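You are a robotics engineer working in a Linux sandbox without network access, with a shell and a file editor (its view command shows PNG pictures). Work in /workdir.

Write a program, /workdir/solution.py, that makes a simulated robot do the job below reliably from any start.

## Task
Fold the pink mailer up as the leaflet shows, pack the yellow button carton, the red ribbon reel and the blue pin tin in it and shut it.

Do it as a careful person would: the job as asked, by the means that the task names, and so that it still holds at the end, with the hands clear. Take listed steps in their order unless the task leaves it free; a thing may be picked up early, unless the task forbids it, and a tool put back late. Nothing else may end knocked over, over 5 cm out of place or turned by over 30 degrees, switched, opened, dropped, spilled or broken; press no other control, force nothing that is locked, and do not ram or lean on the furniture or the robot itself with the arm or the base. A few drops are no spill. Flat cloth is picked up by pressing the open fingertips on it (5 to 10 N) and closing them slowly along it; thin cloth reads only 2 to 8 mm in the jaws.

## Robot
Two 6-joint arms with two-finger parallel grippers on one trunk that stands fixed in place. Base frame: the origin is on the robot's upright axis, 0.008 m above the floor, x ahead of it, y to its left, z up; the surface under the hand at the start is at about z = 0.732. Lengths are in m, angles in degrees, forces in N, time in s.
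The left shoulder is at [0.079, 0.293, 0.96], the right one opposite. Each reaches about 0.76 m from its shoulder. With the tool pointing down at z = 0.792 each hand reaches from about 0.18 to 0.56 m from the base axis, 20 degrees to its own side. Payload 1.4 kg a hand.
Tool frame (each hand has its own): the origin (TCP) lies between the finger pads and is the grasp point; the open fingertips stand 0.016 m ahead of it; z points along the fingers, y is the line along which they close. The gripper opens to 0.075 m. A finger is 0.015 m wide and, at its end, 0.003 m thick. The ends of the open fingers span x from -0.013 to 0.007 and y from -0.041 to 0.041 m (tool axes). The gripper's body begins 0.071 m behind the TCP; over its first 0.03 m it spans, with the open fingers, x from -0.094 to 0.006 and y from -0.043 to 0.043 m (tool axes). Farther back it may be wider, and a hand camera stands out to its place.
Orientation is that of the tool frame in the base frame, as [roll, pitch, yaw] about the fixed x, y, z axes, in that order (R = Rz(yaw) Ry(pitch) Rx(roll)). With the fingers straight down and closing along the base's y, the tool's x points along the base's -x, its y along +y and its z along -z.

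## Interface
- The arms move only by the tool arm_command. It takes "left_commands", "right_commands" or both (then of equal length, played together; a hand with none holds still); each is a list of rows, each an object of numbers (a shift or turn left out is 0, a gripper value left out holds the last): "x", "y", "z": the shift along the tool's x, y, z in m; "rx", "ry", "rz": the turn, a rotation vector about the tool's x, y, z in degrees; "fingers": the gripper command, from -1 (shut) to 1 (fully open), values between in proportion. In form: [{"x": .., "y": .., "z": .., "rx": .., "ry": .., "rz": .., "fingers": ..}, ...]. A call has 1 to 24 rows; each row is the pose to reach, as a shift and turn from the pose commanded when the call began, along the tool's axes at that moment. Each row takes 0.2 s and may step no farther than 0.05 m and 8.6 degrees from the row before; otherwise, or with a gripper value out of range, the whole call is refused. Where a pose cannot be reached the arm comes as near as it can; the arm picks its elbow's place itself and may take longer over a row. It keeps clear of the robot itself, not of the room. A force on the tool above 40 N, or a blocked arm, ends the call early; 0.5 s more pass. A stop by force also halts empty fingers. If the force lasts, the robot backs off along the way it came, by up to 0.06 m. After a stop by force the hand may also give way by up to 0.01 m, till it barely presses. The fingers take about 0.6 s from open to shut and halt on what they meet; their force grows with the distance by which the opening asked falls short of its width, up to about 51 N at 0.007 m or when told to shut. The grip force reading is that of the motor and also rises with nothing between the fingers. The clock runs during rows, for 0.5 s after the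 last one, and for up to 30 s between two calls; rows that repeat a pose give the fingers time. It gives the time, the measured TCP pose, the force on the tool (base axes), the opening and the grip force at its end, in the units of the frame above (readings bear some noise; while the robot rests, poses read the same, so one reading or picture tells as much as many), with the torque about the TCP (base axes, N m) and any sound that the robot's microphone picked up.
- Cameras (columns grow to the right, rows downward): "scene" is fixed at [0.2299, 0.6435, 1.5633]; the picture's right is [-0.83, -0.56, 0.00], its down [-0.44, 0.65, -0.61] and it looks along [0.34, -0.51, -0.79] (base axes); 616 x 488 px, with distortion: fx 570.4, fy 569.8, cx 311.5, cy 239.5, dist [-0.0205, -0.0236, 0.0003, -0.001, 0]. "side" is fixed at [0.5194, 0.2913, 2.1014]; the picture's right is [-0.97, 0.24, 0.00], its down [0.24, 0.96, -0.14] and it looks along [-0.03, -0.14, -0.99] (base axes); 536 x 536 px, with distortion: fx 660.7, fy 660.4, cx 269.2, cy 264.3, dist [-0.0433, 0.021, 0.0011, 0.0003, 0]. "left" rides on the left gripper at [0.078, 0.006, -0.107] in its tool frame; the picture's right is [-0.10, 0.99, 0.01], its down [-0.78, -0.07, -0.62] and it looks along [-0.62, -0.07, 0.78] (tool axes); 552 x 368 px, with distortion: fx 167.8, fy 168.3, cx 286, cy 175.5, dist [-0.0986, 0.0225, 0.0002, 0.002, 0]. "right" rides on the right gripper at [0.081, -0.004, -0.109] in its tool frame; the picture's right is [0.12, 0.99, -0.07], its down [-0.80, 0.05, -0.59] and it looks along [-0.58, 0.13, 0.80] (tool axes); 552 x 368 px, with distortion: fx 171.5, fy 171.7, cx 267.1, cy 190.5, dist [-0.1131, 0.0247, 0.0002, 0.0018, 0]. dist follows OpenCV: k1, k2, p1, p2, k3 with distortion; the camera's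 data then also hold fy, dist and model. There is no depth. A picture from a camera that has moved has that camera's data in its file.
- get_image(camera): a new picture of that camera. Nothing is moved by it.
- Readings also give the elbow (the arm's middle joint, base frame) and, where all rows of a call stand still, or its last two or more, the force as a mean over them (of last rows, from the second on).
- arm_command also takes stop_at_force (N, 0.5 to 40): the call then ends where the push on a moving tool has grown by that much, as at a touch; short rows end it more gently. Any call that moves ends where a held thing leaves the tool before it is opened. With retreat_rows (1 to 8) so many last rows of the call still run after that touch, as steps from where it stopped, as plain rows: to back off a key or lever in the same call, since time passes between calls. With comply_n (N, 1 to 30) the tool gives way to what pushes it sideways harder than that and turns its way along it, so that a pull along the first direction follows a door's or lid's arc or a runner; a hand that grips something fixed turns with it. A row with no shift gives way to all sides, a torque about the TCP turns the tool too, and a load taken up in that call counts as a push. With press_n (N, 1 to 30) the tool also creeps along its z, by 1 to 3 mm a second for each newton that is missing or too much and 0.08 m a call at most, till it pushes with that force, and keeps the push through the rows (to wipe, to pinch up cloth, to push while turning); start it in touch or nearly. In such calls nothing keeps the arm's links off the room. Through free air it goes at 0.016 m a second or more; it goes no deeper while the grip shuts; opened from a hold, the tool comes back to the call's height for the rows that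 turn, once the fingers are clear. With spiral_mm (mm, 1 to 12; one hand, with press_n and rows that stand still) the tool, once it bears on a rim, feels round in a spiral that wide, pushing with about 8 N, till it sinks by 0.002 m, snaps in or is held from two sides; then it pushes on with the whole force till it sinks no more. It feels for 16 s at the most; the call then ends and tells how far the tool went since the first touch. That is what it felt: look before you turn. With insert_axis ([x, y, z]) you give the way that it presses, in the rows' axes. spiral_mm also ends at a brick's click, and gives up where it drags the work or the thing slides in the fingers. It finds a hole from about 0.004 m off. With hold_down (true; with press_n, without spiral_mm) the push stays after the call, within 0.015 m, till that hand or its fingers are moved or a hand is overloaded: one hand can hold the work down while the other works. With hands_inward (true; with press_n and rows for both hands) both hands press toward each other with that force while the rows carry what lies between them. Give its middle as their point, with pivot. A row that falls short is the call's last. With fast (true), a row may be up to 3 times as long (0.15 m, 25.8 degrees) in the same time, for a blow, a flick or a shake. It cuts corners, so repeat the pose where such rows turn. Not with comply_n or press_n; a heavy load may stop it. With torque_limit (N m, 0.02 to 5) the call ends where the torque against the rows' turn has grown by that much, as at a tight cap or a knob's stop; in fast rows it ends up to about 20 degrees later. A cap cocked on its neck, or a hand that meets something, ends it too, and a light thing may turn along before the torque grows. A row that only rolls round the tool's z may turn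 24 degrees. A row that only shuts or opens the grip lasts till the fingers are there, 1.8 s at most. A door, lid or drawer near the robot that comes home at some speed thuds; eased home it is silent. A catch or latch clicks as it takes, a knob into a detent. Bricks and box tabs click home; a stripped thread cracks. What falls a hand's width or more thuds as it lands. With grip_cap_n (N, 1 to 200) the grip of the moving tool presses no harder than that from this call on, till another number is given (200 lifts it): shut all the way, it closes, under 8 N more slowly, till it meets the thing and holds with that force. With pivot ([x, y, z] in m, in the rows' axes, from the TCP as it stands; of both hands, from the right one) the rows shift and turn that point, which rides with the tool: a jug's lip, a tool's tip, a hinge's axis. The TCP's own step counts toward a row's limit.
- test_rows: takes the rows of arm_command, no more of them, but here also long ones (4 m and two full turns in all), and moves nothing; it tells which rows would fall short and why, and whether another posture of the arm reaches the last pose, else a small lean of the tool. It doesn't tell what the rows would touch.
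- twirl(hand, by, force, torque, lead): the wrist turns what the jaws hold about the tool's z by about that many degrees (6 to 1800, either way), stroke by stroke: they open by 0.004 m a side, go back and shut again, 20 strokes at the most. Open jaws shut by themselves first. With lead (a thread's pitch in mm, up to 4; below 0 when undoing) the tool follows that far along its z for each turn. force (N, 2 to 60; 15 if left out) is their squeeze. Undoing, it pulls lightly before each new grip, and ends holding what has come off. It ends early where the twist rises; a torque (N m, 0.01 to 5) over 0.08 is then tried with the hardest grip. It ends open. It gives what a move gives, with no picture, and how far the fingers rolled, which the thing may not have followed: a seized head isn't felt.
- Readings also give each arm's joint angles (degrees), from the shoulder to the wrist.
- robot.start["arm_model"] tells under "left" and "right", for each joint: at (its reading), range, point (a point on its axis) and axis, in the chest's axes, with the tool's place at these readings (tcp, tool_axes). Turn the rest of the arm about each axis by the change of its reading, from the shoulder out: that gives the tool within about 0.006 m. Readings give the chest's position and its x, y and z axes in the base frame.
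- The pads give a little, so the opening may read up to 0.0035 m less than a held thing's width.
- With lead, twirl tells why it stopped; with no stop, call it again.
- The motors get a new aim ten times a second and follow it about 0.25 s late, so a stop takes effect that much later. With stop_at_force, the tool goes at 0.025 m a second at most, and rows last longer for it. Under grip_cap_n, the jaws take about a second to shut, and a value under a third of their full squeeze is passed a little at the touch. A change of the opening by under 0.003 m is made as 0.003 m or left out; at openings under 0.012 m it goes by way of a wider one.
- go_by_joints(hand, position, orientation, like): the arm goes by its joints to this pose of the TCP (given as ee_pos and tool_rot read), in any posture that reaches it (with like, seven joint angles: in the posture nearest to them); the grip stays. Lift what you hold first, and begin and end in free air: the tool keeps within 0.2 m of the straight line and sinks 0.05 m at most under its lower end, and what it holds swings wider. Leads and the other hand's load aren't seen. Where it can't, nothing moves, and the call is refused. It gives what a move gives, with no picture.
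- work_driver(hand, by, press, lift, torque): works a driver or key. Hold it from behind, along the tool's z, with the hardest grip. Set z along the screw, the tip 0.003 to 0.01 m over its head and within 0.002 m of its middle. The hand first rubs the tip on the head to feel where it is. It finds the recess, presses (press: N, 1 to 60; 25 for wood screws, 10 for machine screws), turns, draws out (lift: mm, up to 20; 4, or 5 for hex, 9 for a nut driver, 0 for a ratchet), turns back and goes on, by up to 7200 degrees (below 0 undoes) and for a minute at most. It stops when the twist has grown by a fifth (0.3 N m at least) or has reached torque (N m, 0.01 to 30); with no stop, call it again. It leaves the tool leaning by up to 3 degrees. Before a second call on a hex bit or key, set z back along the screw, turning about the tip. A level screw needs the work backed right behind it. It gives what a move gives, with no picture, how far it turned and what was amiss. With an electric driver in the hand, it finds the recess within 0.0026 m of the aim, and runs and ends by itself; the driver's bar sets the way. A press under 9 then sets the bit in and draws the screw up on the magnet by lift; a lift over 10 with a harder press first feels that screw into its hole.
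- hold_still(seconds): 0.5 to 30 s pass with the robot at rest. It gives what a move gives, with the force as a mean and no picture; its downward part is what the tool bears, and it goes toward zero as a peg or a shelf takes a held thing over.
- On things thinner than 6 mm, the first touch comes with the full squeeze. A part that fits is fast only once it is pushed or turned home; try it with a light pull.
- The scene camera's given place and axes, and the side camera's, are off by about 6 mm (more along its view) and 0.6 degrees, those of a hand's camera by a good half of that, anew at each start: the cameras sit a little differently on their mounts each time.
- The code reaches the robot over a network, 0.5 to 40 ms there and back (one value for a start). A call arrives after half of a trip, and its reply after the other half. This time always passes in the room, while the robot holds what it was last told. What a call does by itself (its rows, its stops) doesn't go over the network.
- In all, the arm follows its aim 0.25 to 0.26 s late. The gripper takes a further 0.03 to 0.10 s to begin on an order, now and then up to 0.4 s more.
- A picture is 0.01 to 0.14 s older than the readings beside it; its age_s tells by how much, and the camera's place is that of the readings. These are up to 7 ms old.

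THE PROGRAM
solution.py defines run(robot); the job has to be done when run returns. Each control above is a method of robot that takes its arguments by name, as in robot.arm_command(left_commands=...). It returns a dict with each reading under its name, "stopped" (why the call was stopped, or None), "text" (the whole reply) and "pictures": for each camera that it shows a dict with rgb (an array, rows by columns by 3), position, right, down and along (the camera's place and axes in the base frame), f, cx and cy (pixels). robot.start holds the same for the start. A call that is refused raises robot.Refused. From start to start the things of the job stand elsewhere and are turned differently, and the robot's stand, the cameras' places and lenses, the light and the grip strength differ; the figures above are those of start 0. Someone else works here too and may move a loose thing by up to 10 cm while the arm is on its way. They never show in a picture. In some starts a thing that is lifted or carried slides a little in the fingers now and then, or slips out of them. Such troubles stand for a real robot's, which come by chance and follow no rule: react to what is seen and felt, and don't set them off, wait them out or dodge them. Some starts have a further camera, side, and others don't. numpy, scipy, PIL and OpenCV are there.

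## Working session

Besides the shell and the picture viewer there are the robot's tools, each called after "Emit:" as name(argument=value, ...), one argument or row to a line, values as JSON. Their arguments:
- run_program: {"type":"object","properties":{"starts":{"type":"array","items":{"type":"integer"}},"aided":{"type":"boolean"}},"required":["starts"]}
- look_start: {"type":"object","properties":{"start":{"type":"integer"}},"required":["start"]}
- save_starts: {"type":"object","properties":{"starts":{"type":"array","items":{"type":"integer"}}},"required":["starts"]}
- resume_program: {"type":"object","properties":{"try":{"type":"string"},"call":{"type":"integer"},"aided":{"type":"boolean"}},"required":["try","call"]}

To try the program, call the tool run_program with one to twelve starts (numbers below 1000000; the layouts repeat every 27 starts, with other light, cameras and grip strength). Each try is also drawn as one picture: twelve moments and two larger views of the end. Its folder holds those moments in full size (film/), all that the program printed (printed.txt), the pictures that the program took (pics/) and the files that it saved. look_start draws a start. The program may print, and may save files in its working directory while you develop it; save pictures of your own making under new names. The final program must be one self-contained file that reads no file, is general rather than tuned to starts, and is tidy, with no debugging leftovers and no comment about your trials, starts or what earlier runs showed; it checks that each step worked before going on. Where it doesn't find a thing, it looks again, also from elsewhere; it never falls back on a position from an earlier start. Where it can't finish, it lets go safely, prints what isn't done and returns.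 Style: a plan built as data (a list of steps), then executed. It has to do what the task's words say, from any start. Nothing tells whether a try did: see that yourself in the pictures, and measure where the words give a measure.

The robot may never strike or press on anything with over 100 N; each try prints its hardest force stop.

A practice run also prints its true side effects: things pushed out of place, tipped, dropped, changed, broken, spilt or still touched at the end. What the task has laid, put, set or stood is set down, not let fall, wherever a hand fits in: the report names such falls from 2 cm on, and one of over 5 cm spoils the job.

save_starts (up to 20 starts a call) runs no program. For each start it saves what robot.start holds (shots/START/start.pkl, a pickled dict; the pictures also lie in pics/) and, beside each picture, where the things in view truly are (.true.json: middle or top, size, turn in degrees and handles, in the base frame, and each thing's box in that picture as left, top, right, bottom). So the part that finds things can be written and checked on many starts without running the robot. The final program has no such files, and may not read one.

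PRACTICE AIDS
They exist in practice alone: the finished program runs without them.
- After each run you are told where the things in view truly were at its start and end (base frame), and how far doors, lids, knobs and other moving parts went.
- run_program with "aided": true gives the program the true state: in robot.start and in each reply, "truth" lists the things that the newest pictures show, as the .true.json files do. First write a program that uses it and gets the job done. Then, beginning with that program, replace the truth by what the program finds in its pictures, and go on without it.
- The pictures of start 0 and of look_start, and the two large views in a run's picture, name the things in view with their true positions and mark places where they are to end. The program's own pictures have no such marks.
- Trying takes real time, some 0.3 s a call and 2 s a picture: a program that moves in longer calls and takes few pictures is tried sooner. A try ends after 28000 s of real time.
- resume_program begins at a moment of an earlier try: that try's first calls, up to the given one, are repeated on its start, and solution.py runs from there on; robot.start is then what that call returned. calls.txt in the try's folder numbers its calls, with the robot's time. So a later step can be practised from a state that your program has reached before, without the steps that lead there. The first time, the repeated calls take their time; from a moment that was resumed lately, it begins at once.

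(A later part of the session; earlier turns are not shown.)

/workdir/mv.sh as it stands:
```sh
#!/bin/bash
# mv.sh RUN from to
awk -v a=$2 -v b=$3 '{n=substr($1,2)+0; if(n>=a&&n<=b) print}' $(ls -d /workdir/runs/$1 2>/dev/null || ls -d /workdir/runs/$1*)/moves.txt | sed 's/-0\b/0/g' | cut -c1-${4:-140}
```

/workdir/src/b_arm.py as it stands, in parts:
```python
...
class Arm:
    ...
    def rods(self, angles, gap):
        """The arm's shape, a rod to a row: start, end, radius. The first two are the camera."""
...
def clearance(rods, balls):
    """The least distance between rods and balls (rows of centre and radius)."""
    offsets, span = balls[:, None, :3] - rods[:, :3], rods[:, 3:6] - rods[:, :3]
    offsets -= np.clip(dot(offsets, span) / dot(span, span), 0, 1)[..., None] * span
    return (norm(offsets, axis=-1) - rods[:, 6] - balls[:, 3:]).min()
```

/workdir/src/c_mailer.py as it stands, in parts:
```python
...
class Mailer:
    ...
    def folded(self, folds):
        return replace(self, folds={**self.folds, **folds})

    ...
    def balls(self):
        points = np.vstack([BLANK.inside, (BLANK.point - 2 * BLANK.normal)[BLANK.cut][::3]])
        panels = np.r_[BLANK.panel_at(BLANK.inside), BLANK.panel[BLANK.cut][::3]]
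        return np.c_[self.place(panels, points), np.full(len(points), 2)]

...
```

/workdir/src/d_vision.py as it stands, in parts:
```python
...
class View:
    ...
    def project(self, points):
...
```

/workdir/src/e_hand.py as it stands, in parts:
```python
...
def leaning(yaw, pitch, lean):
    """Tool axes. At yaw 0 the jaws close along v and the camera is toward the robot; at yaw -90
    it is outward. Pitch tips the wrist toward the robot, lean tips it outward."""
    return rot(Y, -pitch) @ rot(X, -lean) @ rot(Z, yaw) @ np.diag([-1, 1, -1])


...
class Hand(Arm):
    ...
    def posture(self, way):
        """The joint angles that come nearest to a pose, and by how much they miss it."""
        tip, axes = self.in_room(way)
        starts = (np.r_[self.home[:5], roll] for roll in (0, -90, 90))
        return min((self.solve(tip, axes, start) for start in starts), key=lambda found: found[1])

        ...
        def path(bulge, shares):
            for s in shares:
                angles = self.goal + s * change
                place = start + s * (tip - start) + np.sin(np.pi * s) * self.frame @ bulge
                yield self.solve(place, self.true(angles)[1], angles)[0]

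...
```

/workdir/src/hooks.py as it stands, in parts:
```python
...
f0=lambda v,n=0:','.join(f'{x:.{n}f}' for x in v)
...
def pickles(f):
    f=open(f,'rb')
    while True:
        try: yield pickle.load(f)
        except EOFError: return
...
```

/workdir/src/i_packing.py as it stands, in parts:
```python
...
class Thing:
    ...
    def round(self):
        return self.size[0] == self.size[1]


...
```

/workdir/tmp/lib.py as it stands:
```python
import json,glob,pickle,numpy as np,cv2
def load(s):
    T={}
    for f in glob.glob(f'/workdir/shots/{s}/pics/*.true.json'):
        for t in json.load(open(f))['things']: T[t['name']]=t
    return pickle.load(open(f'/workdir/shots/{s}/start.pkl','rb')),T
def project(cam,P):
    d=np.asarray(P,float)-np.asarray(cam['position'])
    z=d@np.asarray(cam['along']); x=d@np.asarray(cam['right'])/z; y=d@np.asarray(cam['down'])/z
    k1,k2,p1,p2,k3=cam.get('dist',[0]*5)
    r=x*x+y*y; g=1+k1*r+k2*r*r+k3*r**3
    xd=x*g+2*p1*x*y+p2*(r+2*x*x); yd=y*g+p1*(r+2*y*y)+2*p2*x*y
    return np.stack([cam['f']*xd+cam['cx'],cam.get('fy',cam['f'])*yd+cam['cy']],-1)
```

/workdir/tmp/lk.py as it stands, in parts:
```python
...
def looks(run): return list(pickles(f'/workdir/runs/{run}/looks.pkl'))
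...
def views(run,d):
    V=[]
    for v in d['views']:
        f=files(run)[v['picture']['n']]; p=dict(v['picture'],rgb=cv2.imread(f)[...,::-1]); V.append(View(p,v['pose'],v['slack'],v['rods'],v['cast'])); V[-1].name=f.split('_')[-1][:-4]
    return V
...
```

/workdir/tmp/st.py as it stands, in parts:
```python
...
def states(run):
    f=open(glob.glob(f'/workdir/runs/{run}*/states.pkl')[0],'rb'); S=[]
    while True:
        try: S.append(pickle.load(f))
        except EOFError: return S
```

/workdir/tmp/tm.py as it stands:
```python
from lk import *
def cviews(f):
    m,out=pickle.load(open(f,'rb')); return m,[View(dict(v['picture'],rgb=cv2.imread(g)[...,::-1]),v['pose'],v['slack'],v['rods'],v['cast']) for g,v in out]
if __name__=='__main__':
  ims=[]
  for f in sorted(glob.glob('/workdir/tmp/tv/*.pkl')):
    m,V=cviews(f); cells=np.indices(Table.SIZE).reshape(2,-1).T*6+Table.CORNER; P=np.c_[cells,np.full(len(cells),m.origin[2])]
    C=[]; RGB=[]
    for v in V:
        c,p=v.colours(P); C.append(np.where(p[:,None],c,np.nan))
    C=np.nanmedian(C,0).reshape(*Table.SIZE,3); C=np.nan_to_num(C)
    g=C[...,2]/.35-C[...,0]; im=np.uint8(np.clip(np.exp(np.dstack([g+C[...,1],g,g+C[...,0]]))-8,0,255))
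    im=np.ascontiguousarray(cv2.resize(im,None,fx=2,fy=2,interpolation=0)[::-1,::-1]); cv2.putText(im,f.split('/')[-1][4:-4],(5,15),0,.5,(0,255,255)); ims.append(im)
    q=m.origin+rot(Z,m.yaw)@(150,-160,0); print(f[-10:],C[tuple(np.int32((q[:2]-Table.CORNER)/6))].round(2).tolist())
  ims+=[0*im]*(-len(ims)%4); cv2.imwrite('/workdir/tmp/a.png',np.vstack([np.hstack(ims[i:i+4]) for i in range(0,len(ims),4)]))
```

View /workdir/tmp/a.png

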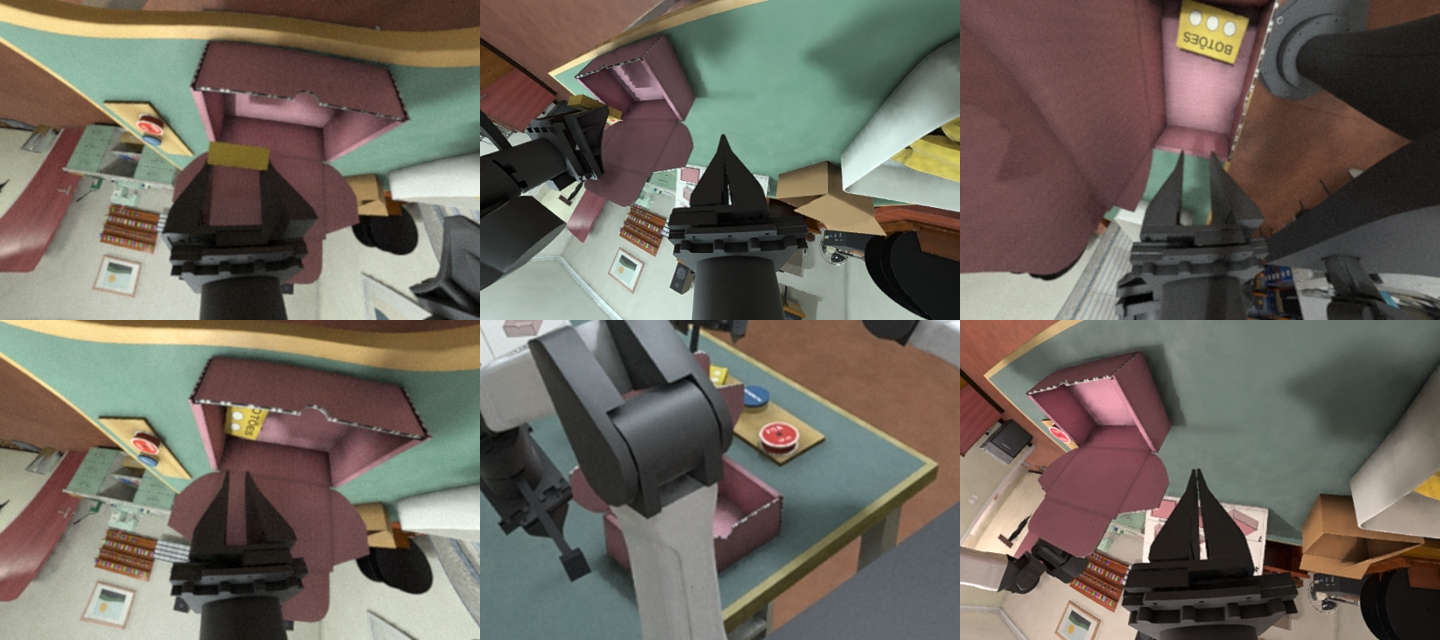

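```bash
cd /workdir && ./mv.sh 111_start42 375 383; ./mv.sh 111_start42 420 430; ./mv.sh 111_start18 371 377; grep '\[[67]\]' runs/111_start{42,18}/log.txt | cut -c1-90; ./mv.sh 111_start38 1176 1290; cat tmp/dry.py; sed -n 1,40p tmp/tm3.py
```

```text
#377 fold_ear:153 l -1,171,80 e-1,1,0 f0,0,0 g0 c1,1,0,1 Lbear=0
#379 fold_ear:154 l 87,131,19 e-1,-1,5 f0,0,-2 g0 c1,1,0,1 
#381 fold_ear:155 l 81,126,12 e0,0,0 f0,0,0 g0 c1,1,0,1 
#383 - l 82,128,13 e1,2,1 f0,-1,0 g0 c1,1,0,1 
#421 fold_ear:155 l 61,133,16 e-3,1,2 f0,-1,-1 g0 c-1,1,0,1 Lbear=8
#423 fold_ear:155 l 52,131,15 e2,0,0 f-2,0,0 g0 c-1,1,0,1 Lbear=19
#425 fold_ear:155 l 38,123,14 e1,-1,-1 f-1,-1,1 g0 c-1,1,0,1 Lbear=41
#427 fold_ear:155 l 22,113,16 e-5,-1,-1 f0,-1,1 g0 c-1,1,0,1 Lbear=65
#429 fold_ear:155 l 25,112,17 e-2,-2,0 f-1,0,1 g0 c-1,1,0,1 
#371 fold_ear:153 l 0,170,81 e0,0,1 f0,0,0 g0 c-1,0,0,0 
#373 fold_ear:154 l 91,130,17 e2,-2,3 f-1,1,-1 g0 c-1,0,0,0 
#375 fold_ear:155 l 63,133,17 e-1,1,3 f-1,-1,-1 g0 c-1,0,0,0 Lbear=3
#377 fold_ear:155 l 51,132,15 e1,1,0 f-1,-1,-1 g0 c-1,0,0,0 Lbear=17
runs/111_start42/log.txt:#322 217s [6] make_room right ok 378,204,9
runs/111_start42/log.txt:#375 284s [7] fold_back left ok 377,206,9 front=78 back=83 Lbear=
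runs/111_start18/log.txt:#318 217s [6] make_room right ok 375,136,4
runs/111_start18/log.txt:#369 283s [7] fold_back left ok 375,135,4 front=78 back=84 Rbear=
#1176 lower_lid:73 r 38,8,176 e0,3,-3 f0,0,0 g66 c0,0,0,0 
#1178 lower_lid:73 r 40,5,165 e1,0,-8 f0,2,1 g66 c0,0,0,0 
#1180 lower_lid:73 r 41,6,168 e1,1,-5 f0,2,1 g66 c0,0,0,0 
#1182 lower_lid:73 r 39,7,171 e0,2,-1 f0,1,1 g66 c0,0,0,0 
#1184 lower_lid:73 r 45,4,169 e5,-1,3 f1,1,0 g66 c0,0,0,0 
#1186 lower_lid:73 r 45,5,166 e5,0,0 f0,1,0 g66 c0,0,0,0 
#1188 lower_lid:73 r 43,5,166 e3,0,0 f0,1,0 g66 c0,0,0,0 
#1190 lower_lid:74 l -55,183,148 e-1,3,-2 f-1,-2,1 g0 c0,0,0,0 
#1192 lower_lid:75 r 26,6,166 e3,1,9 f-1,-1,-2 g54 c-7,2,0,0 Rtop=93
#1198 lower_lid:75 r 22,4,160 e-1,-1,3 f-1,0,-2 g41 c-18,5,0,-3 tuck=35
#1200 lower_lid:75 r 15,3,155 e5,-2,10 f0,-1,-4 g44 c-19,5,0,-2 tuck=38
#1202 lower_lid:75 r 14,3,154 e4,-2,10 f0,-1,-6 g45 c-19,5,0,-2 
#1204 lower_lid:75 r 14,3,153 e4,-2,9 f0,-1,-8 g45 c-19,5,0,-2 
#1206 lower_lid:75 r 14,3,153 e4,-2,8 f0,-1,-9 g45 c-19,5,0,-2 
#1208 lower_lid:75 r 10,2,148 e12,-3,16 f2,-3,-13 g46 c-19,6,0,-3 tuck=49
#1210 - l -54,178,150 e1,-1,0 f0,0,0 g0 c-19,6,0,-3 
#1212 - l -63,206,243 e3,-1,3 f0,3,-2 g0 c-19,6,0,-3 
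#1214 - l -3,190,129 e-3,0,-1 f0,-1,0 g0 c-19,6,0,-3 
#1217 - r 14,1,152 e3,-1,4 f0,0,-1 g48 c-18,7,0,-4 
#1219 - r 10,36,235 e0,-2,2 f0,1,-1 g48 c-26,3,0,-5 
#1221 - r -4,190,128 e-4,0,-2 f0,1,0 g0 c-26,3,0,-5 
#1228 lower_lid:67 l -54,120,169 e0,0,-1 f0,1,0 g0 c-1,0,0,1 
#1230 lower_lid:68 r 48,96,232 e-1,1,-1 f0,-1,0 g66 c-1,0,0,1 
#1236 lower_lid:70 l -11,31,152 e3,1,2 f0,-1,-1 g0 c0,1,0,1 
#1238 lower_lid:71 r 46,4,204 e-2,-1,-2 f0,1,1 g66 c0,1,0,1 tuck=55
#1240 lower_lid:73 r 46,5,194 e-5,0,-3 f0,1,0 g66 c0,1,0,1 lid=4 tuck=60
#1242 lower_lid:73 r 51,8,193 e0,3,-4 f0,0,0 g66 c0,1,0,1 
#1244 lower_lid:73 r 39,5,183 e1,0,4 f0,-1,-3 g66 c0,1,0,1 tuck=74
#1246 lower_lid:73 r 40,5,169 e1,0,-4 f0,0,-2 g66 c0,1,0,1 lid=7 tuck=92
#1248 lower_lid:73 r 42,6,164 e2,1,-2 f1,0,-3 g66 c0,1,0,1 tuck=100
#1250 lower_lid:74 l -53,182,151 e1,2,1 f0,-1,-1 g0 c0,1,0,1 
#1252 lower_lid:75 r 18,6,156 e-5,1,-1 f0,0,-2 g47 c0,1,0,1 lid=10 tuck=106
#1254 lower_lid:75 r 19,6,156 e-5,1,-1 f0,0,-2 g43 c0,1,0,1 
#1256 lower_lid:75 r 17,4,152 e7,-1,7 f0,-2,-4 g46 c0,1,0,1 tuck=110
#1258 lower_lid:75 r 16,4,150 e7,-1,6 f-1,-2,-5 g44 c-1,1,0,0 
#1260 lower_lid:75 r 14,3,146 e4,-2,2 f-1,-2,-5 g44 c-1,1,0,0 lid=15 tuck=115
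#1262 lower_lid:75 r 3,3,133 e5,-2,1 f-1,-2,-4 g48 c-1,1,0,0 lid=22 tuck=119
#1264 lower_lid:75 r 1,5,132 e2,0,0 f-1,-1,-4 g46 c-5,-1,0,0 
#1266 lower_lid:75 r -10,5,123 e2,0,4 f0,-2,-6 g46 c-5,-1,0,0 lid=32
#1268 lower_lid:75 r -19,4,108 e2,-1,2 f1,-4,-6 g46 c-5,0,0,0 lid=43 tuck=124
#1270 lower_lid:75 r -27,3,90 e-1,-2,-2 f-1,1,-3 g46 c-4,0,0,0 lid=58
#1272 lower_lid:75 r -32,3,75 e-1,-2,-2 f0,4,0 g46 c-4,1,0,0 lid=68
#1274 shut_lid:87 r -64,14,67 e-11,9,-11 f-2,0,-1 g72 c-12,-3,0,0 lid=87 tuck=92
#1276 shut_lid:91 r -67,13,63 e-5,8,-9 f-1,-1,-2 g72 c-13,-3,0,0 lid=91 tuck=89
#1278 shut_lid:91 r -67,9,61 e2,4,-1 f0,-2,-8 g72 c-11,0,0,0 
#1280 shut_lid:91 r -68,11,59 e1,6,-2 f0,-1,-14 g72 c-11,0,0,0 
#1283 shut_lid:93 r -36,96,174 e-1,1,2 f0,-1,-1 g72 c-12,0,0,0 
#1285 shut_lid:94 l 1,190,130 e1,0,0 f0,0,0 g0 c-12,0,0,0 
#1287 shut_lid:95 r -1,192,128 e-1,2,-2 f-1,-1,1 g24 c-12,0,0,0 
import sys,time,pickle,traceback; sys.path[:0]=['/workdir/src','/workdir/tmp']
from lib import load
from z_plan import *
st,T=load(7)
W={}; FOOT=[]
def note(k,v,lim):
    if v<lim:
        fr=[f for f in traceback.extract_stack() if '/src/' in f.filename and f.filename.split('/')[-1][0] in 'ghij']; k+=f'@{fr[-1].lineno}' if fr else ''
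        W[k]=min(W.get(k,999),round(v))
def balls(r): return np.vstack([np.c_[r[:,:3]*s+r[:,3:6]*(1-s),r[:,6]] for s in np.linspace(0,1,6)])
def reach(s,tip,axes,q):
    q,m=s.solve(tip,axes,q); p,R,_,_=s.true(q); lim=''.join(str(j+1) for j in range(6) if abs(q[j]-s.limits[:,j]).min()<6.1)
    note(f'{s.side[0]}J{lim}',-norm(turn(R@axes.T)),-8); note('MISS',-m,-7); return q
Hand.reach=reach
class Dry(Job):
    def play(s,tracks,grip=None):
        for h,tr in tracks.items():
            B=balls(h.other.rods(h.other.goal,h.other.gap)); L=s.mailer.balls(); L=L[L[:,2]>815]
            for k,(q,g,l) in list(enumerate(tr))[::-2]:
                r=h.rods(q,g); rc=h.rods(q+l,g); note(h.side[0]+'T',clearance(rc,TRUNK),15); note('arms',clearance(r,B),8); note('armsC',clearance(rc,B),8); len(L) and [note(h.side[0]+'Lid'+n,clearance(x,L),10) for n,x in (('Cam',r[:2]),('Body',r[2:7]),('Arm',r[-4:]))]; note(h.side[0]+'Z',(np.minimum(r[:6,2],r[:6,5])-r[:6,6]).min()-740,5)
                b=balls(r); b[:,:3]=(b[:,:3]-s.frame.origin)@rot(Z,s.frame.yaw); FOOT.append(b)
            h.rows(tr); h.readings=h.goal; h.width=max(h.gap,2.4)
    def look(s,*a,**k): s.frame=s.mailer; return []
    def wait(s,t): pass
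class R: start=st
def dry(x,y,yaw,steps,folds={},feet=None):
    j=Dry(R); j.mailer=j.frame=Mailer(np.array([x,y,740.]),yaw).folded(folds); out=[]
    for h in j.hands.values(): h.errors['tilt']*=0; h.park()
    for i in steps:
        W.clear(); FOOT.clear(); s=PLAN[i]
        if s.action in (make_room,pack): continue
        try: attempt(j,s)
        except Trouble as e: W[str(e)]=0
        if s.action is lift_front: j.expect({'front':17})
        if s.action is fold_ear: j.expect({s.details[0]:71})
        if W: out.append(f'{i}:'+','.join(f'{k}{v:+}' for k,v in W.items()))
        if feet is not None: feet[i]=np.vstack(FOOT)
    return ' '.join(out)
if __name__=='__main__':
    from multiprocessing import Pool
    a,b=map(int,sys.argv[1:3]); P=list(eval(sys.argv[3])); F={} if a<12 else {k:90 for k in BLANK.names[1:] if k not in('lid','tuck','left wing','right wing')}
    print({i:PLAN[i].action.__name__ for i in range(a,b)})
    def f(p): return dry(*p,range(a,b),F)
    if len(sys.argv)>4:
        feet={}; dry(*P[0],range(a,b),F,feet); ims=[]
        for i,B in feet.items():
            im=np.zeros((220,260,3),np.uint8); px=lambda u,v:(int(130-v/3),int(125-u/3))
            for top,c in((130,(90,60,0)),(82,(0,140,255)),(30,(0,0,255))):
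                for u,v,w,r in B[B[:,2]-B[:,3]<top]: cv2.circle(im,px(u,v),int(r/3+.5),c,-1)
            for p in BLANK.point[BLANK.cut]: cv2.circle(im,px(*p[:2]),0,(255,255,255))
            lo=B[B[:,2]-B[:,3]<82]; k=(lo[:,1]+lo[:,3]).argmax(); l2=B[B[:,2]-B[:,3]<30]
            cv2.putText(im,f'{i} {PLAN[i].action.__name__} v{lo[k,1]+lo[k,3]:.0f}@{lo[k,0]:.0f} {(l2[:,1]-l2[:,3]).min() if len(l2) else 0:.0f}',(2,12),0,.42,(0,255,255)); ims.append(im)
        ims+=[0*im]*(-len(ims)%5); cv2.imwrite('tmp/a.png',np.vstack([np.hstack(ims[i:i+5]) for i in range(0,len(ims),5)]))
    else:
        for p,r in zip(P,Pool(2).map(f,P)): print(p,r)
from tm import *
def spots(m,T):
    out=[]; F={}
    for needs,more in ((FOR_FRONT_WALL,{}),(FOR_BACK_WALL,{'front':90}),(FOR_SIDE_WALL['right'],{k:85 for k in BLANK.names if 'ear' in k or k=='back'}),(FOR_SIDE_WALL['left'],{f'right {k}':90 for k in('outer','top','inner')}),(FOR_PACKING,{f'left {k}':90 for k in('outer','top','inner')})):
        m=T.best_spot(m.folded(more),needs); r=np.array(needs.room,float); lack=(r[:,2]-T.at(T.to_things,r@rot(Z,m.yaw).T+m.origin)).max()
        out.append((m,f'{f0([*m.origin[:2],m.yaw])}[{T.at(T.to_things,m.balls()).min():.0f}'+(f' L{lack:.0f}]' if lack>5 else ']')))
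    return out
ims=[]
for f in sorted(glob.glob('/workdir/tmp/tv/*.pkl')):
    m,V=cviews(f); T=Table(m,V); t=time.time(); S=spots(m,T); print(f.split('_')[-1][:-4],*[s for _,s in S],'%.1f'%(time.time()-t))
    im=np.zeros(T.SIZE+(3,),np.uint8); im[T.to_edge>0]=(60,140,60); im[T.to_things<0]=(40,40,120)
    im=cv2.resize(im,None,fx=2,fy=2,interpolation=0)
    for k,c in ((0,(255,255,255)),(1,(255,100,255)),(3,(0,255,255))):
      for p in S[k][0].place(BLANK.panel[BLANK.cut],BLANK.point[BLANK.cut]):
        q=((p[:2]-T.CORNER)/T.CELL+.5)*2; cv2.circle(im,(int(q[1]),int(q[0])),0,c,-1)
    im=np.ascontiguousarray(im[::-1,::-1]); cv2.putText(im,f.split('/')[-1][4:-4],(5,15),0,.5,(0,255,255)); ims.append(im)
ims+=[0*im]*(-len(ims)%4); cv2.imwrite('/workdir/tmp/a.png',np.vstack([np.hstack(ims[i:i+4]) for i in range(0,len(ims),4)]))
```

```bash
cd /workdir && ls runs/111_start42/film runs/111_start18/film | tr '\n' ' '; grep -n '^381\|^ *381' runs/111_start42/calls.txt | cut -c1-600; grep -h 'forearm\|upper arm\|leant' runs/1{0,1}*/log.txt | cut -c1-100; grep -l 'leant' runs/*/log.txt | tail -20 | tr '\n' ' '; python3 - <<'E'
import sys; sys.path[:0]=['/workdir/tmp']
from lk import *
ims=[]
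for run,i in(('111_start42',8),('111_start18',8)):
    S=[d for d in pickles(f'runs/{run}/states.pkl') if d['i']==i][0]; j=S['job']; h=j.hands['left']
    q,_=h.posture(Way((75,128,12),leaning(55,-8,30))); r=h.rods(q,0)
    B=j.mailer.balls()
    print(run,f0(q),[round(clearance(r[k:k+1],B)) for k in range(len(r))])
    d=min(looks(run),key=lambda d:abs(d['n']-S['spy']['n'])); v=[v for v in views(run,d) if v.name=='scene'][0]; im=v.picture['rgb'][...,::-1].copy()
    for x in r: cv2.line(im,*[tuple(v.project(p).astype(int).tolist()) for p in (x[:3],x[3:6])],(0,255,255),1)
    ims.append(cv2.resize(im,(560,440)))
cv2.imwrite('tmp/a.png',np.hstack(ims))
E
```

```text
runs/111_start18/film: 00_0s.png 01_166s.png 02_335s.png 03_508s.png 04_603s.png 05_680s.png 06_788s.png 07_850s.png 08_877s.png 09_919s.png 10_977s.png 11_1039s.png  runs/111_start42/film: 00_0s.png 01_120s.png 02_308s.png 03_426s.png 04_534s.png 05_612s.png 06_696s.png 07_771s.png 08_817s.png 09_833s.png 10_898s.png 11_952s.png 381:381 289.8 s arm_command
#421 462s EXTRA {'the left forearm leant on something, up to 7 N': ''}
#422 463s EXTRA {'the left forearm leant on something, up to 15 N': '', 'stopped in row 1 (left hand
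#423 466s EXTRA {'the left forearm leant on something, up to 5 N': ''}
#435 461s EXTRA {'the right forearm leant on something, up to 5 N': ''}
#436 466s EXTRA {'the right forearm leant on something, up to 6 N': ''}
#312 339s EXTRA {'the left forearm leant on something, up to 6 N': ''}
#549 640s EXTRA {'the right forearm leant on something, up to 10 N': ''}
#550 642s EXTRA {'right hand out of reach, approached as far as the arm can': "row 4 (row 4: the arm
#551 644s EXTRA {'the right forearm leant on something, up to 10 N': ''}
#552 646s EXTRA {'the right forearm leant on something, up to 10 N': ''}
#553 647s EXTRA {'the right forearm leant on something, up to 10 N': ''}
#554 650s EXTRA {'the right forearm leant on something, up to 11 N': ''}
#419 488s EXTRA {'the right forearm leant on something, up to 6 N': ''}
#420 490s EXTRA {'the right forearm leant on something, up to 6 N': ''}
#421 491s EXTRA {'the right forearm leant on something, up to 6 N': ''}
#422 494s EXTRA {'the right forearm leant on something, up to 6 N': ''}
#427 497s EXTRA {'the right forearm leant on something, up to 6 N': ''}
#428 500s EXTRA {'the right forearm leant on something, up to 6 N': ''}
#429 503s EXTRA {'the right forearm leant on something, up to 6 N': ''}
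#375 290s EXTRA {'the left forearm leant on something, up to 5 N': ''}
#381 290s EXTRA {'the left forearm leant on something, up to 18 N': '', 'stopped in row 2 (left hand
#381 290s [8] fold_ear left back FAIL Trouble('stopped in row 2 (left hand): the arm was blocked (fo
#425 316s EXTRA {'the left forearm leant on something, up to 5 N': ''}
#865 634s EXTRA {'the right forearm leant on something, up to 14 N': '', 'stopped in row 11 (right h
#869 644s [19] pack right FAIL Trouble('stopped in row 11 (right hand): the arm was blocked (forearm
runs/020_start7/log.txt runs/081_start7/log.txt runs/094_start3/log.txt runs/099_start7/log.txt runs/103_start0/log.txt runs/105_start6/log.txt runs/109_start15/log.txt runs/109_start19/log.txt runs/109_start21/log.txt runs/111_start18/log.txt runs/111_start42/log.txt runs/111_start52/log.txt 111_start42 -24,59,79,58,62,40 [20, 8, 66, 67, 42, 61, 62, 12, 12, 12, 12, 12, 8, 6, 9, 9, 9, 95, 125, 120, 190]
111_start18 -14,57,81,55,64,44 [19, 7, 66, 67, 43, 61, 62, 10, 10, 10, 10, 10, 6, 4, 7, 7, 7, 96, 124, 119, 194]
```

View /workdir/tmp/a.png

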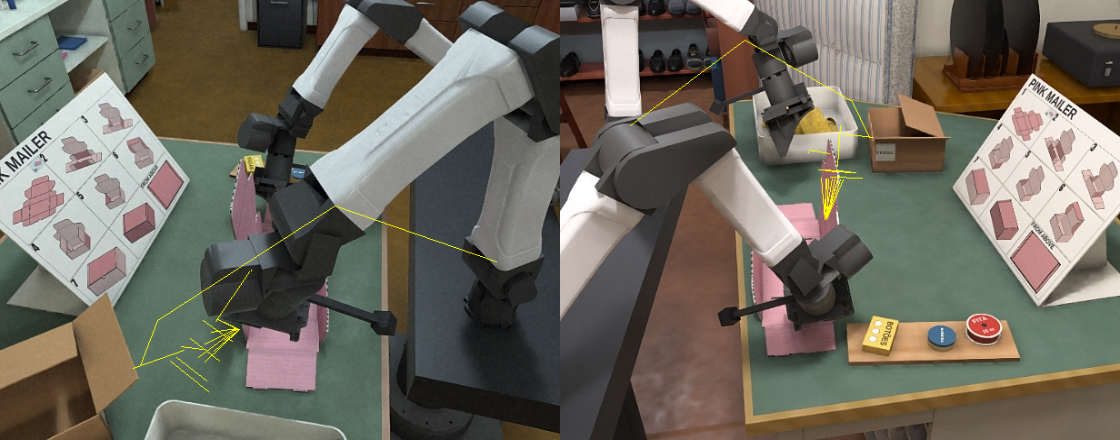

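```bash
cd /workdir && ./mv.sh 111_start38 1150 1176; grep -h 'lower_lid:7[13]' runs/111_start{5,18,19,28,33,41,42}/moves.txt | awk '{printf "%s %s %s %s|", $4,$8,$9,$10; if($2 ~ /71/) printf "\n"}' | cut -c1-260; echo; grep -h leant runs/109*/log.txt | wc -l; for r in 109_start15 109_start19 109_start21; do n=$(grep -m1 leant runs/$r/log.txt | cut -d' ' -f1); grep "^$n " runs/$r/moves.txt | cut -c1-100; done; python3 - <<'E'
import sys; sys.path[:0]=['/workdir/tmp']
from lk import *
S=[d for d in pickles(f'runs/111_start42/states.pkl') if d['i']==8][0]; j=S['job']; h=j.hands['left']
for y0,a0 in ((55,0),(45,0),(38,0),(38,30)):
  for back in (80,90,100):
    out=[]
    for angle in (-1,0,20,40,60,80,100,120,138,150):
        sw=rot(Z,max(angle,0)); place=(61+24*(angle<0),90,16)+sw@(3.5,42,0)
        w=Way(place,leaning(interp(angle,(a0,120),(y0,70))-10*(angle<0),interp(angle,(0,70,150),(-8,4,22)),30))
        q,_=h.posture(w); B=j.mailer.folded({'back':back}).balls(); B=B[B[:,2]>j.mailer.origin[2]+70]
        out.append(clearance(h.rods(q,0)[:2],B))
    print(y0,a0,back,f0(out))
E
```

```text
#1150 hold:20 r -58,72,116 e1,-1,2 f0,0,-1 g32 c0,1,0,1 
#1152 hold:20 r -2,191,128 e-2,1,-2 f0,0,1 g0 c0,1,0,1 
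#1158 lower_lid:67 l -55,120,169 e-1,0,-1 f0,1,0 g0 c-2,0,0,1 
#1160 lower_lid:68 r 50,94,227 e0,-1,-1 f0,1,0 g66 c-2,0,0,1 
#1166 lower_lid:70 l -13,32,150 e1,2,0 f0,0,0 g0 c0,0,0,0 
#1168 lower_lid:71 r 46,3,206 e-4,-2,4 f1,1,-1 g66 c0,0,0,0 
#1170 lower_lid:73 r 41,7,191 e-6,2,0 f1,0,-2 g66 c0,0,0,0 
#1172 lower_lid:73 r 45,5,191 e-2,0,0 f1,1,-2 g66 c0,0,0,0 
#1174 lower_lid:73 r 36,10,164 e-2,5,-15 f0,0,1 g66 c0,0,0,0 
#1176 lower_lid:73 r 38,8,176 e0,3,-3 f0,0,0 g66 c0,0,0,0 
49,4,203 c-1,1,0,-1 tuck=64 |
42,4,191 c-1,1,0,-1 tuck=75 |44,4,192 c-1,1,0,-1  |40,4,177 c-1,1,0,-1 lid=6 tuck=79|39,7,168 c-1,1,0,-1 tuck=91 |40,7,161 c-1,1,0,-1 tuck=101 |40,7,163 c-1,1,0,-1  |55,2,203 c-1,-1,0,-0 tuck=62 |
50,3,197 c-1,-1,0,-0 lid=1 |46,6,186 c-1,-1,0,-0 lid=4 tuck=71|32,5,173 c-1,-1,0,-0 tuck=85 |37,4,180 c-1,-1,0,-0 tuck=77 |47,6,179 c-1,-1,0,-0  |41,4,173 c-1,-1,0,-0 lid=7 tuck=84|36,3,160 c-1,-1,0,-0 tuck=101 |38,4,161 c-1,-1,0,-0  |41,7,164 c-1,-1,0,-0  |53
47,2,196 c-2,0,0,0 lid=2 tuck=67|46,4,189 c-2,0,0,0 tuck=74 |37,7,177 c-2,0,0,0 lid=7 tuck=88|35,8,165 c-2,0,0,0 tuck=103 |36,7,165 c-2,0,0,0  |37,6,170 c-2,0,0,0 tuck=98 |44,3,174 c-2,0,0,0  |41,4,165 c-2,0,0,0 tuck=106 |46,4,201 c-1,-1,0,-0  |
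44,4,187 c-1,-1,0,-0 lid=6 tuck=66|40,5,182 c-1,-1,0,-0 tuck=73 |35,9,166 c-1,-1,0,-0 tuck=96 |37,7,168 c-1,-1,0,-0  |42,4,176 c-1,-1,0,-0 tuck=85 |40,5,168 c-1,-1,0,-0 tuck=95 |57,3,209 c1,-1,0,-0  |
52,3,196 c1,-1,0,-0 lid=-0 tuck=65|42,8,177 c1,-1,0,-0 lid=7 tuck=78|46,6,191 c1,-1,0,-0 lid=3 tuck=66|40,5,182 c1,-1,0,-0 lid=7 tuck=71|33,8,157 c1,-1,0,-0 tuck=104 |40,5,170 c1,-1,0,-0 lid=4 tuck=92|43,4,170 c1,-1,0,-0 lid=7 |43,4,167 c1,-1,0,-0  |49,4,198 c
46,7,186 c0,0,0,-0 lid=7 tuck=66|40,6,182 c0,0,0,-0 tuck=73 |39,6,172 c0,0,0,-0 tuck=88 |40,7,164 c0,0,0,-0 tuck=100 |54,4,203 c-1,-0,0,1  |
41,6,191 c-1,-0,0,1 lid=3 tuck=68|44,4,188 c-1,-0,0,1  |37,5,177 c-1,-0,0,1 lid=6 tuck=81|37,7,162 c-1,-0,0,1 tuck=102 |38,7,173 c-1,-0,0,1 tuck=89 |43,4,171 c-1,-0,0,1  |44,3,165 c-1,-0,0,1 tuck=102 |

14
#312 fold_ear:152 l 61,132,17 e-4,0,3 f-1,-1,-1 g0 c1,1,0,1 Lbear=7
#549 carry:162 r -5,43,83 e-8,-10,33 f1,-1,-9 g44 c-77,42,0,-33 Rtop=92 tuck=-3
#419 - l -73,111,79 e-14,10,-13 f-2,7,3 g33 c15,-115,108,5 Lfear=26 Louter=-9 Ltop=-1
55 0 80 21,31,49,63,70,75,79,81,81,80
55 0 90 2,7,24,41,50,55,58,60,60,59
55 0 100 6,0,4,16,28,33,36,36,37,36
45 0 80 32,42,56,65,70,75,79,81,81,80
45 0 90 12,18,33,46,52,55,58,60,60,59
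45 0 100 6,3,11,24,32,34,36,36,37,36
38 0 80 40,49,59,66,70,75,79,81,81,80
38 0 90 20,26,40,49,53,55,58,60,60,59
38 0 100 11,9,17,29,34,35,36,36,37,36
38 30 80 40,49,61,66,70,75,79,81,81,80
38 30 90 20,26,46,52,54,55,58,60,60,59
38 30 100 11,9,23,36,36,36,36,36,37,36
```

```bash
cd /workdir && python3 - <<'E'
import sys; sys.path[:0]=['/workdir/tmp']
from lk import *
for f in sorted(glob.glob('runs/111*/looks.pkl')):
    run=f.split('/')[1]; L=[d for d in looks(run) if d['true'] and d['true'].folds['tuck']>40]
    print(run[9:],*[f"{d['after'].folds['lid']:.0f}/{d['true'].folds['lid']:.0f},{d['after'].folds['tuck']:.0f}/{d['true'].folds['tuck']:.0f}" for d in L], L and (round(L[0]['after'].folds['back']),L[0]['true'].folds['back']))
E
cat tmp/gm.py | head -30; ls tmp/tv | tr '\n' ' '; ls shots | tr '\n' ' '; head -20 tmp/tm.py
```

```text
18 1/-2,59/58 1/-2,59/58 0/-2,60/58 102/92,89/88 (88, 89.5)
19 0/-2,61/59 1/-2,60/59 0/-2,59/59 96/91,89/88 (88, 89.4)
2 []
28 4/1,59/58 5/1,57/58 4/1,58/58 103/92,89/88 (88, 89.4)
33 -1/-3,62/60 0/-3,61/60 -0/-3,62/60 101/92,89/88 (88, 89.5)
35 []
38 3/0,60/58 3/0,58/58 3/0,59/58 6/1,47/48 6/1,48/48 99/92,89/88 (88, 89.3)
41 2/0,60/58 3/0,59/58 2/0,59/58 94/90,89/89 (88, 89.3)
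42 -1/-3,61/60 -0/-3,60/60 -1/-3,60/60 96/92,89/88 (88, 89.4)
48 []
5 1/-2,59/58 2/-2,58/58 1/-2,59/58 99/92,89/88 (88, 89.5)
52 []
from dry import *
import i_packing as P
def f(a):
    x,y=a; j=Dry(R); j.mailer=j.frame=Mailer(np.array([382,max(60,y+200),740.]),4).folded({k:90 for k in BLANK.names[1:] if k not in('lid','tuck','left wing','right wing')}); h=j.hands['right']; h.errors['tilt']*=0; out=[]
    for th,yaw in [(THINGS[0],a) for a in range(0,180,15)]+[(THINGS[1],0)]:
        g=plan_grasp(h,{th:Sighting(th,1,np.array([x,y,764.]),yaw)},th)
        if g is None: out.append('   --'); continue
        lean=np.degrees(np.arcsin(abs(g.axes[2,1]))); out.append('%3.0f%s%s'%(np.degrees(np.arcsin(-g.axes[2,0])),'*' if lean>2 else ' ','r' if g.axes[0,0]>.3 else ' '))
    return ''.join(out)
if __name__=='__main__':
    from multiprocessing import Pool
    A=list(product((280,450,550,620,700),(-50,-200)))
    print(' '*11,''.join('%3d  '%a for a in range(0,180,15)))
    for a,r in zip(A,Pool(2).map(f,A)): print('%4d %5d '%a,r)
096_start7.pkl 096_start7.tab 100_start0.pkl 100_start0.tab 100_start12.pkl 100_start12.tab 100_start20.pkl 100_start20.tab 100_start24.pkl 100_start24.tab 105_start15.pkl 105_start15.tab 105_start23.pkl 105_start23.tab 105_start3.pkl 105_start3.tab 105_start5.pkl 105_start5.tab 105_start6.pkl 105_start6.tab 105_start8.pkl 105_start8.tab 0 1 10 11 12 13 14 15 16 17 18 19 2 20 21 22 23 24 25 26 3 4 5 6 7 8 9 from lk import *
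def cviews(f):
    m,out=pickle.load(open(f,'rb')); return m,[View(dict(v['picture'],rgb=cv2.imread(g)[...,::-1]),v['pose'],v['slack'],v['rods'],v['cast']) for g,v in out]
if __name__=='__main__':
  ims=[]
  for f in sorted(glob.glob('/workdir/tmp/tv/*.pkl')):
    m,V=cviews(f); cells=np.indices(Table.SIZE).reshape(2,-1).T*6+Table.CORNER; P=np.c_[cells,np.full(len(cells),m.origin[2])]
    C=[]; RGB=[]
    for v in V:
        c,p=v.colours(P); C.append(np.where(p[:,None],c,np.nan))
    C=np.nanmedian(C,0).reshape(*Table.SIZE,3); C=np.nan_to_num(C)
    g=C[...,2]/.35-C[...,0]; im=np.uint8(np.clip(np.exp(np.dstack([g+C[...,1],g,g+C[...,0]]))-8,0,255))
    im=np.ascontiguousarray(cv2.resize(im,None,fx=2,fy=2,interpolation=0)[::-1,::-1]); cv2.putText(im,f.split('/')[-1][4:-4],(5,15),0,.5,(0,255,255)); ims.append(im)
    q=m.origin+rot(Z,m.yaw)@(150,-160,0); print(f[-10:],C[tuple(np.int32((q[:2]-Table.CORNER)/6))].round(2).tolist())
  ims+=[0*im]*(-len(ims)%4); cv2.imwrite('/workdir/tmp/a.png',np.vstack([np.hstack(ims[i:i+4]) for i in range(0,len(ims),4)]))
```

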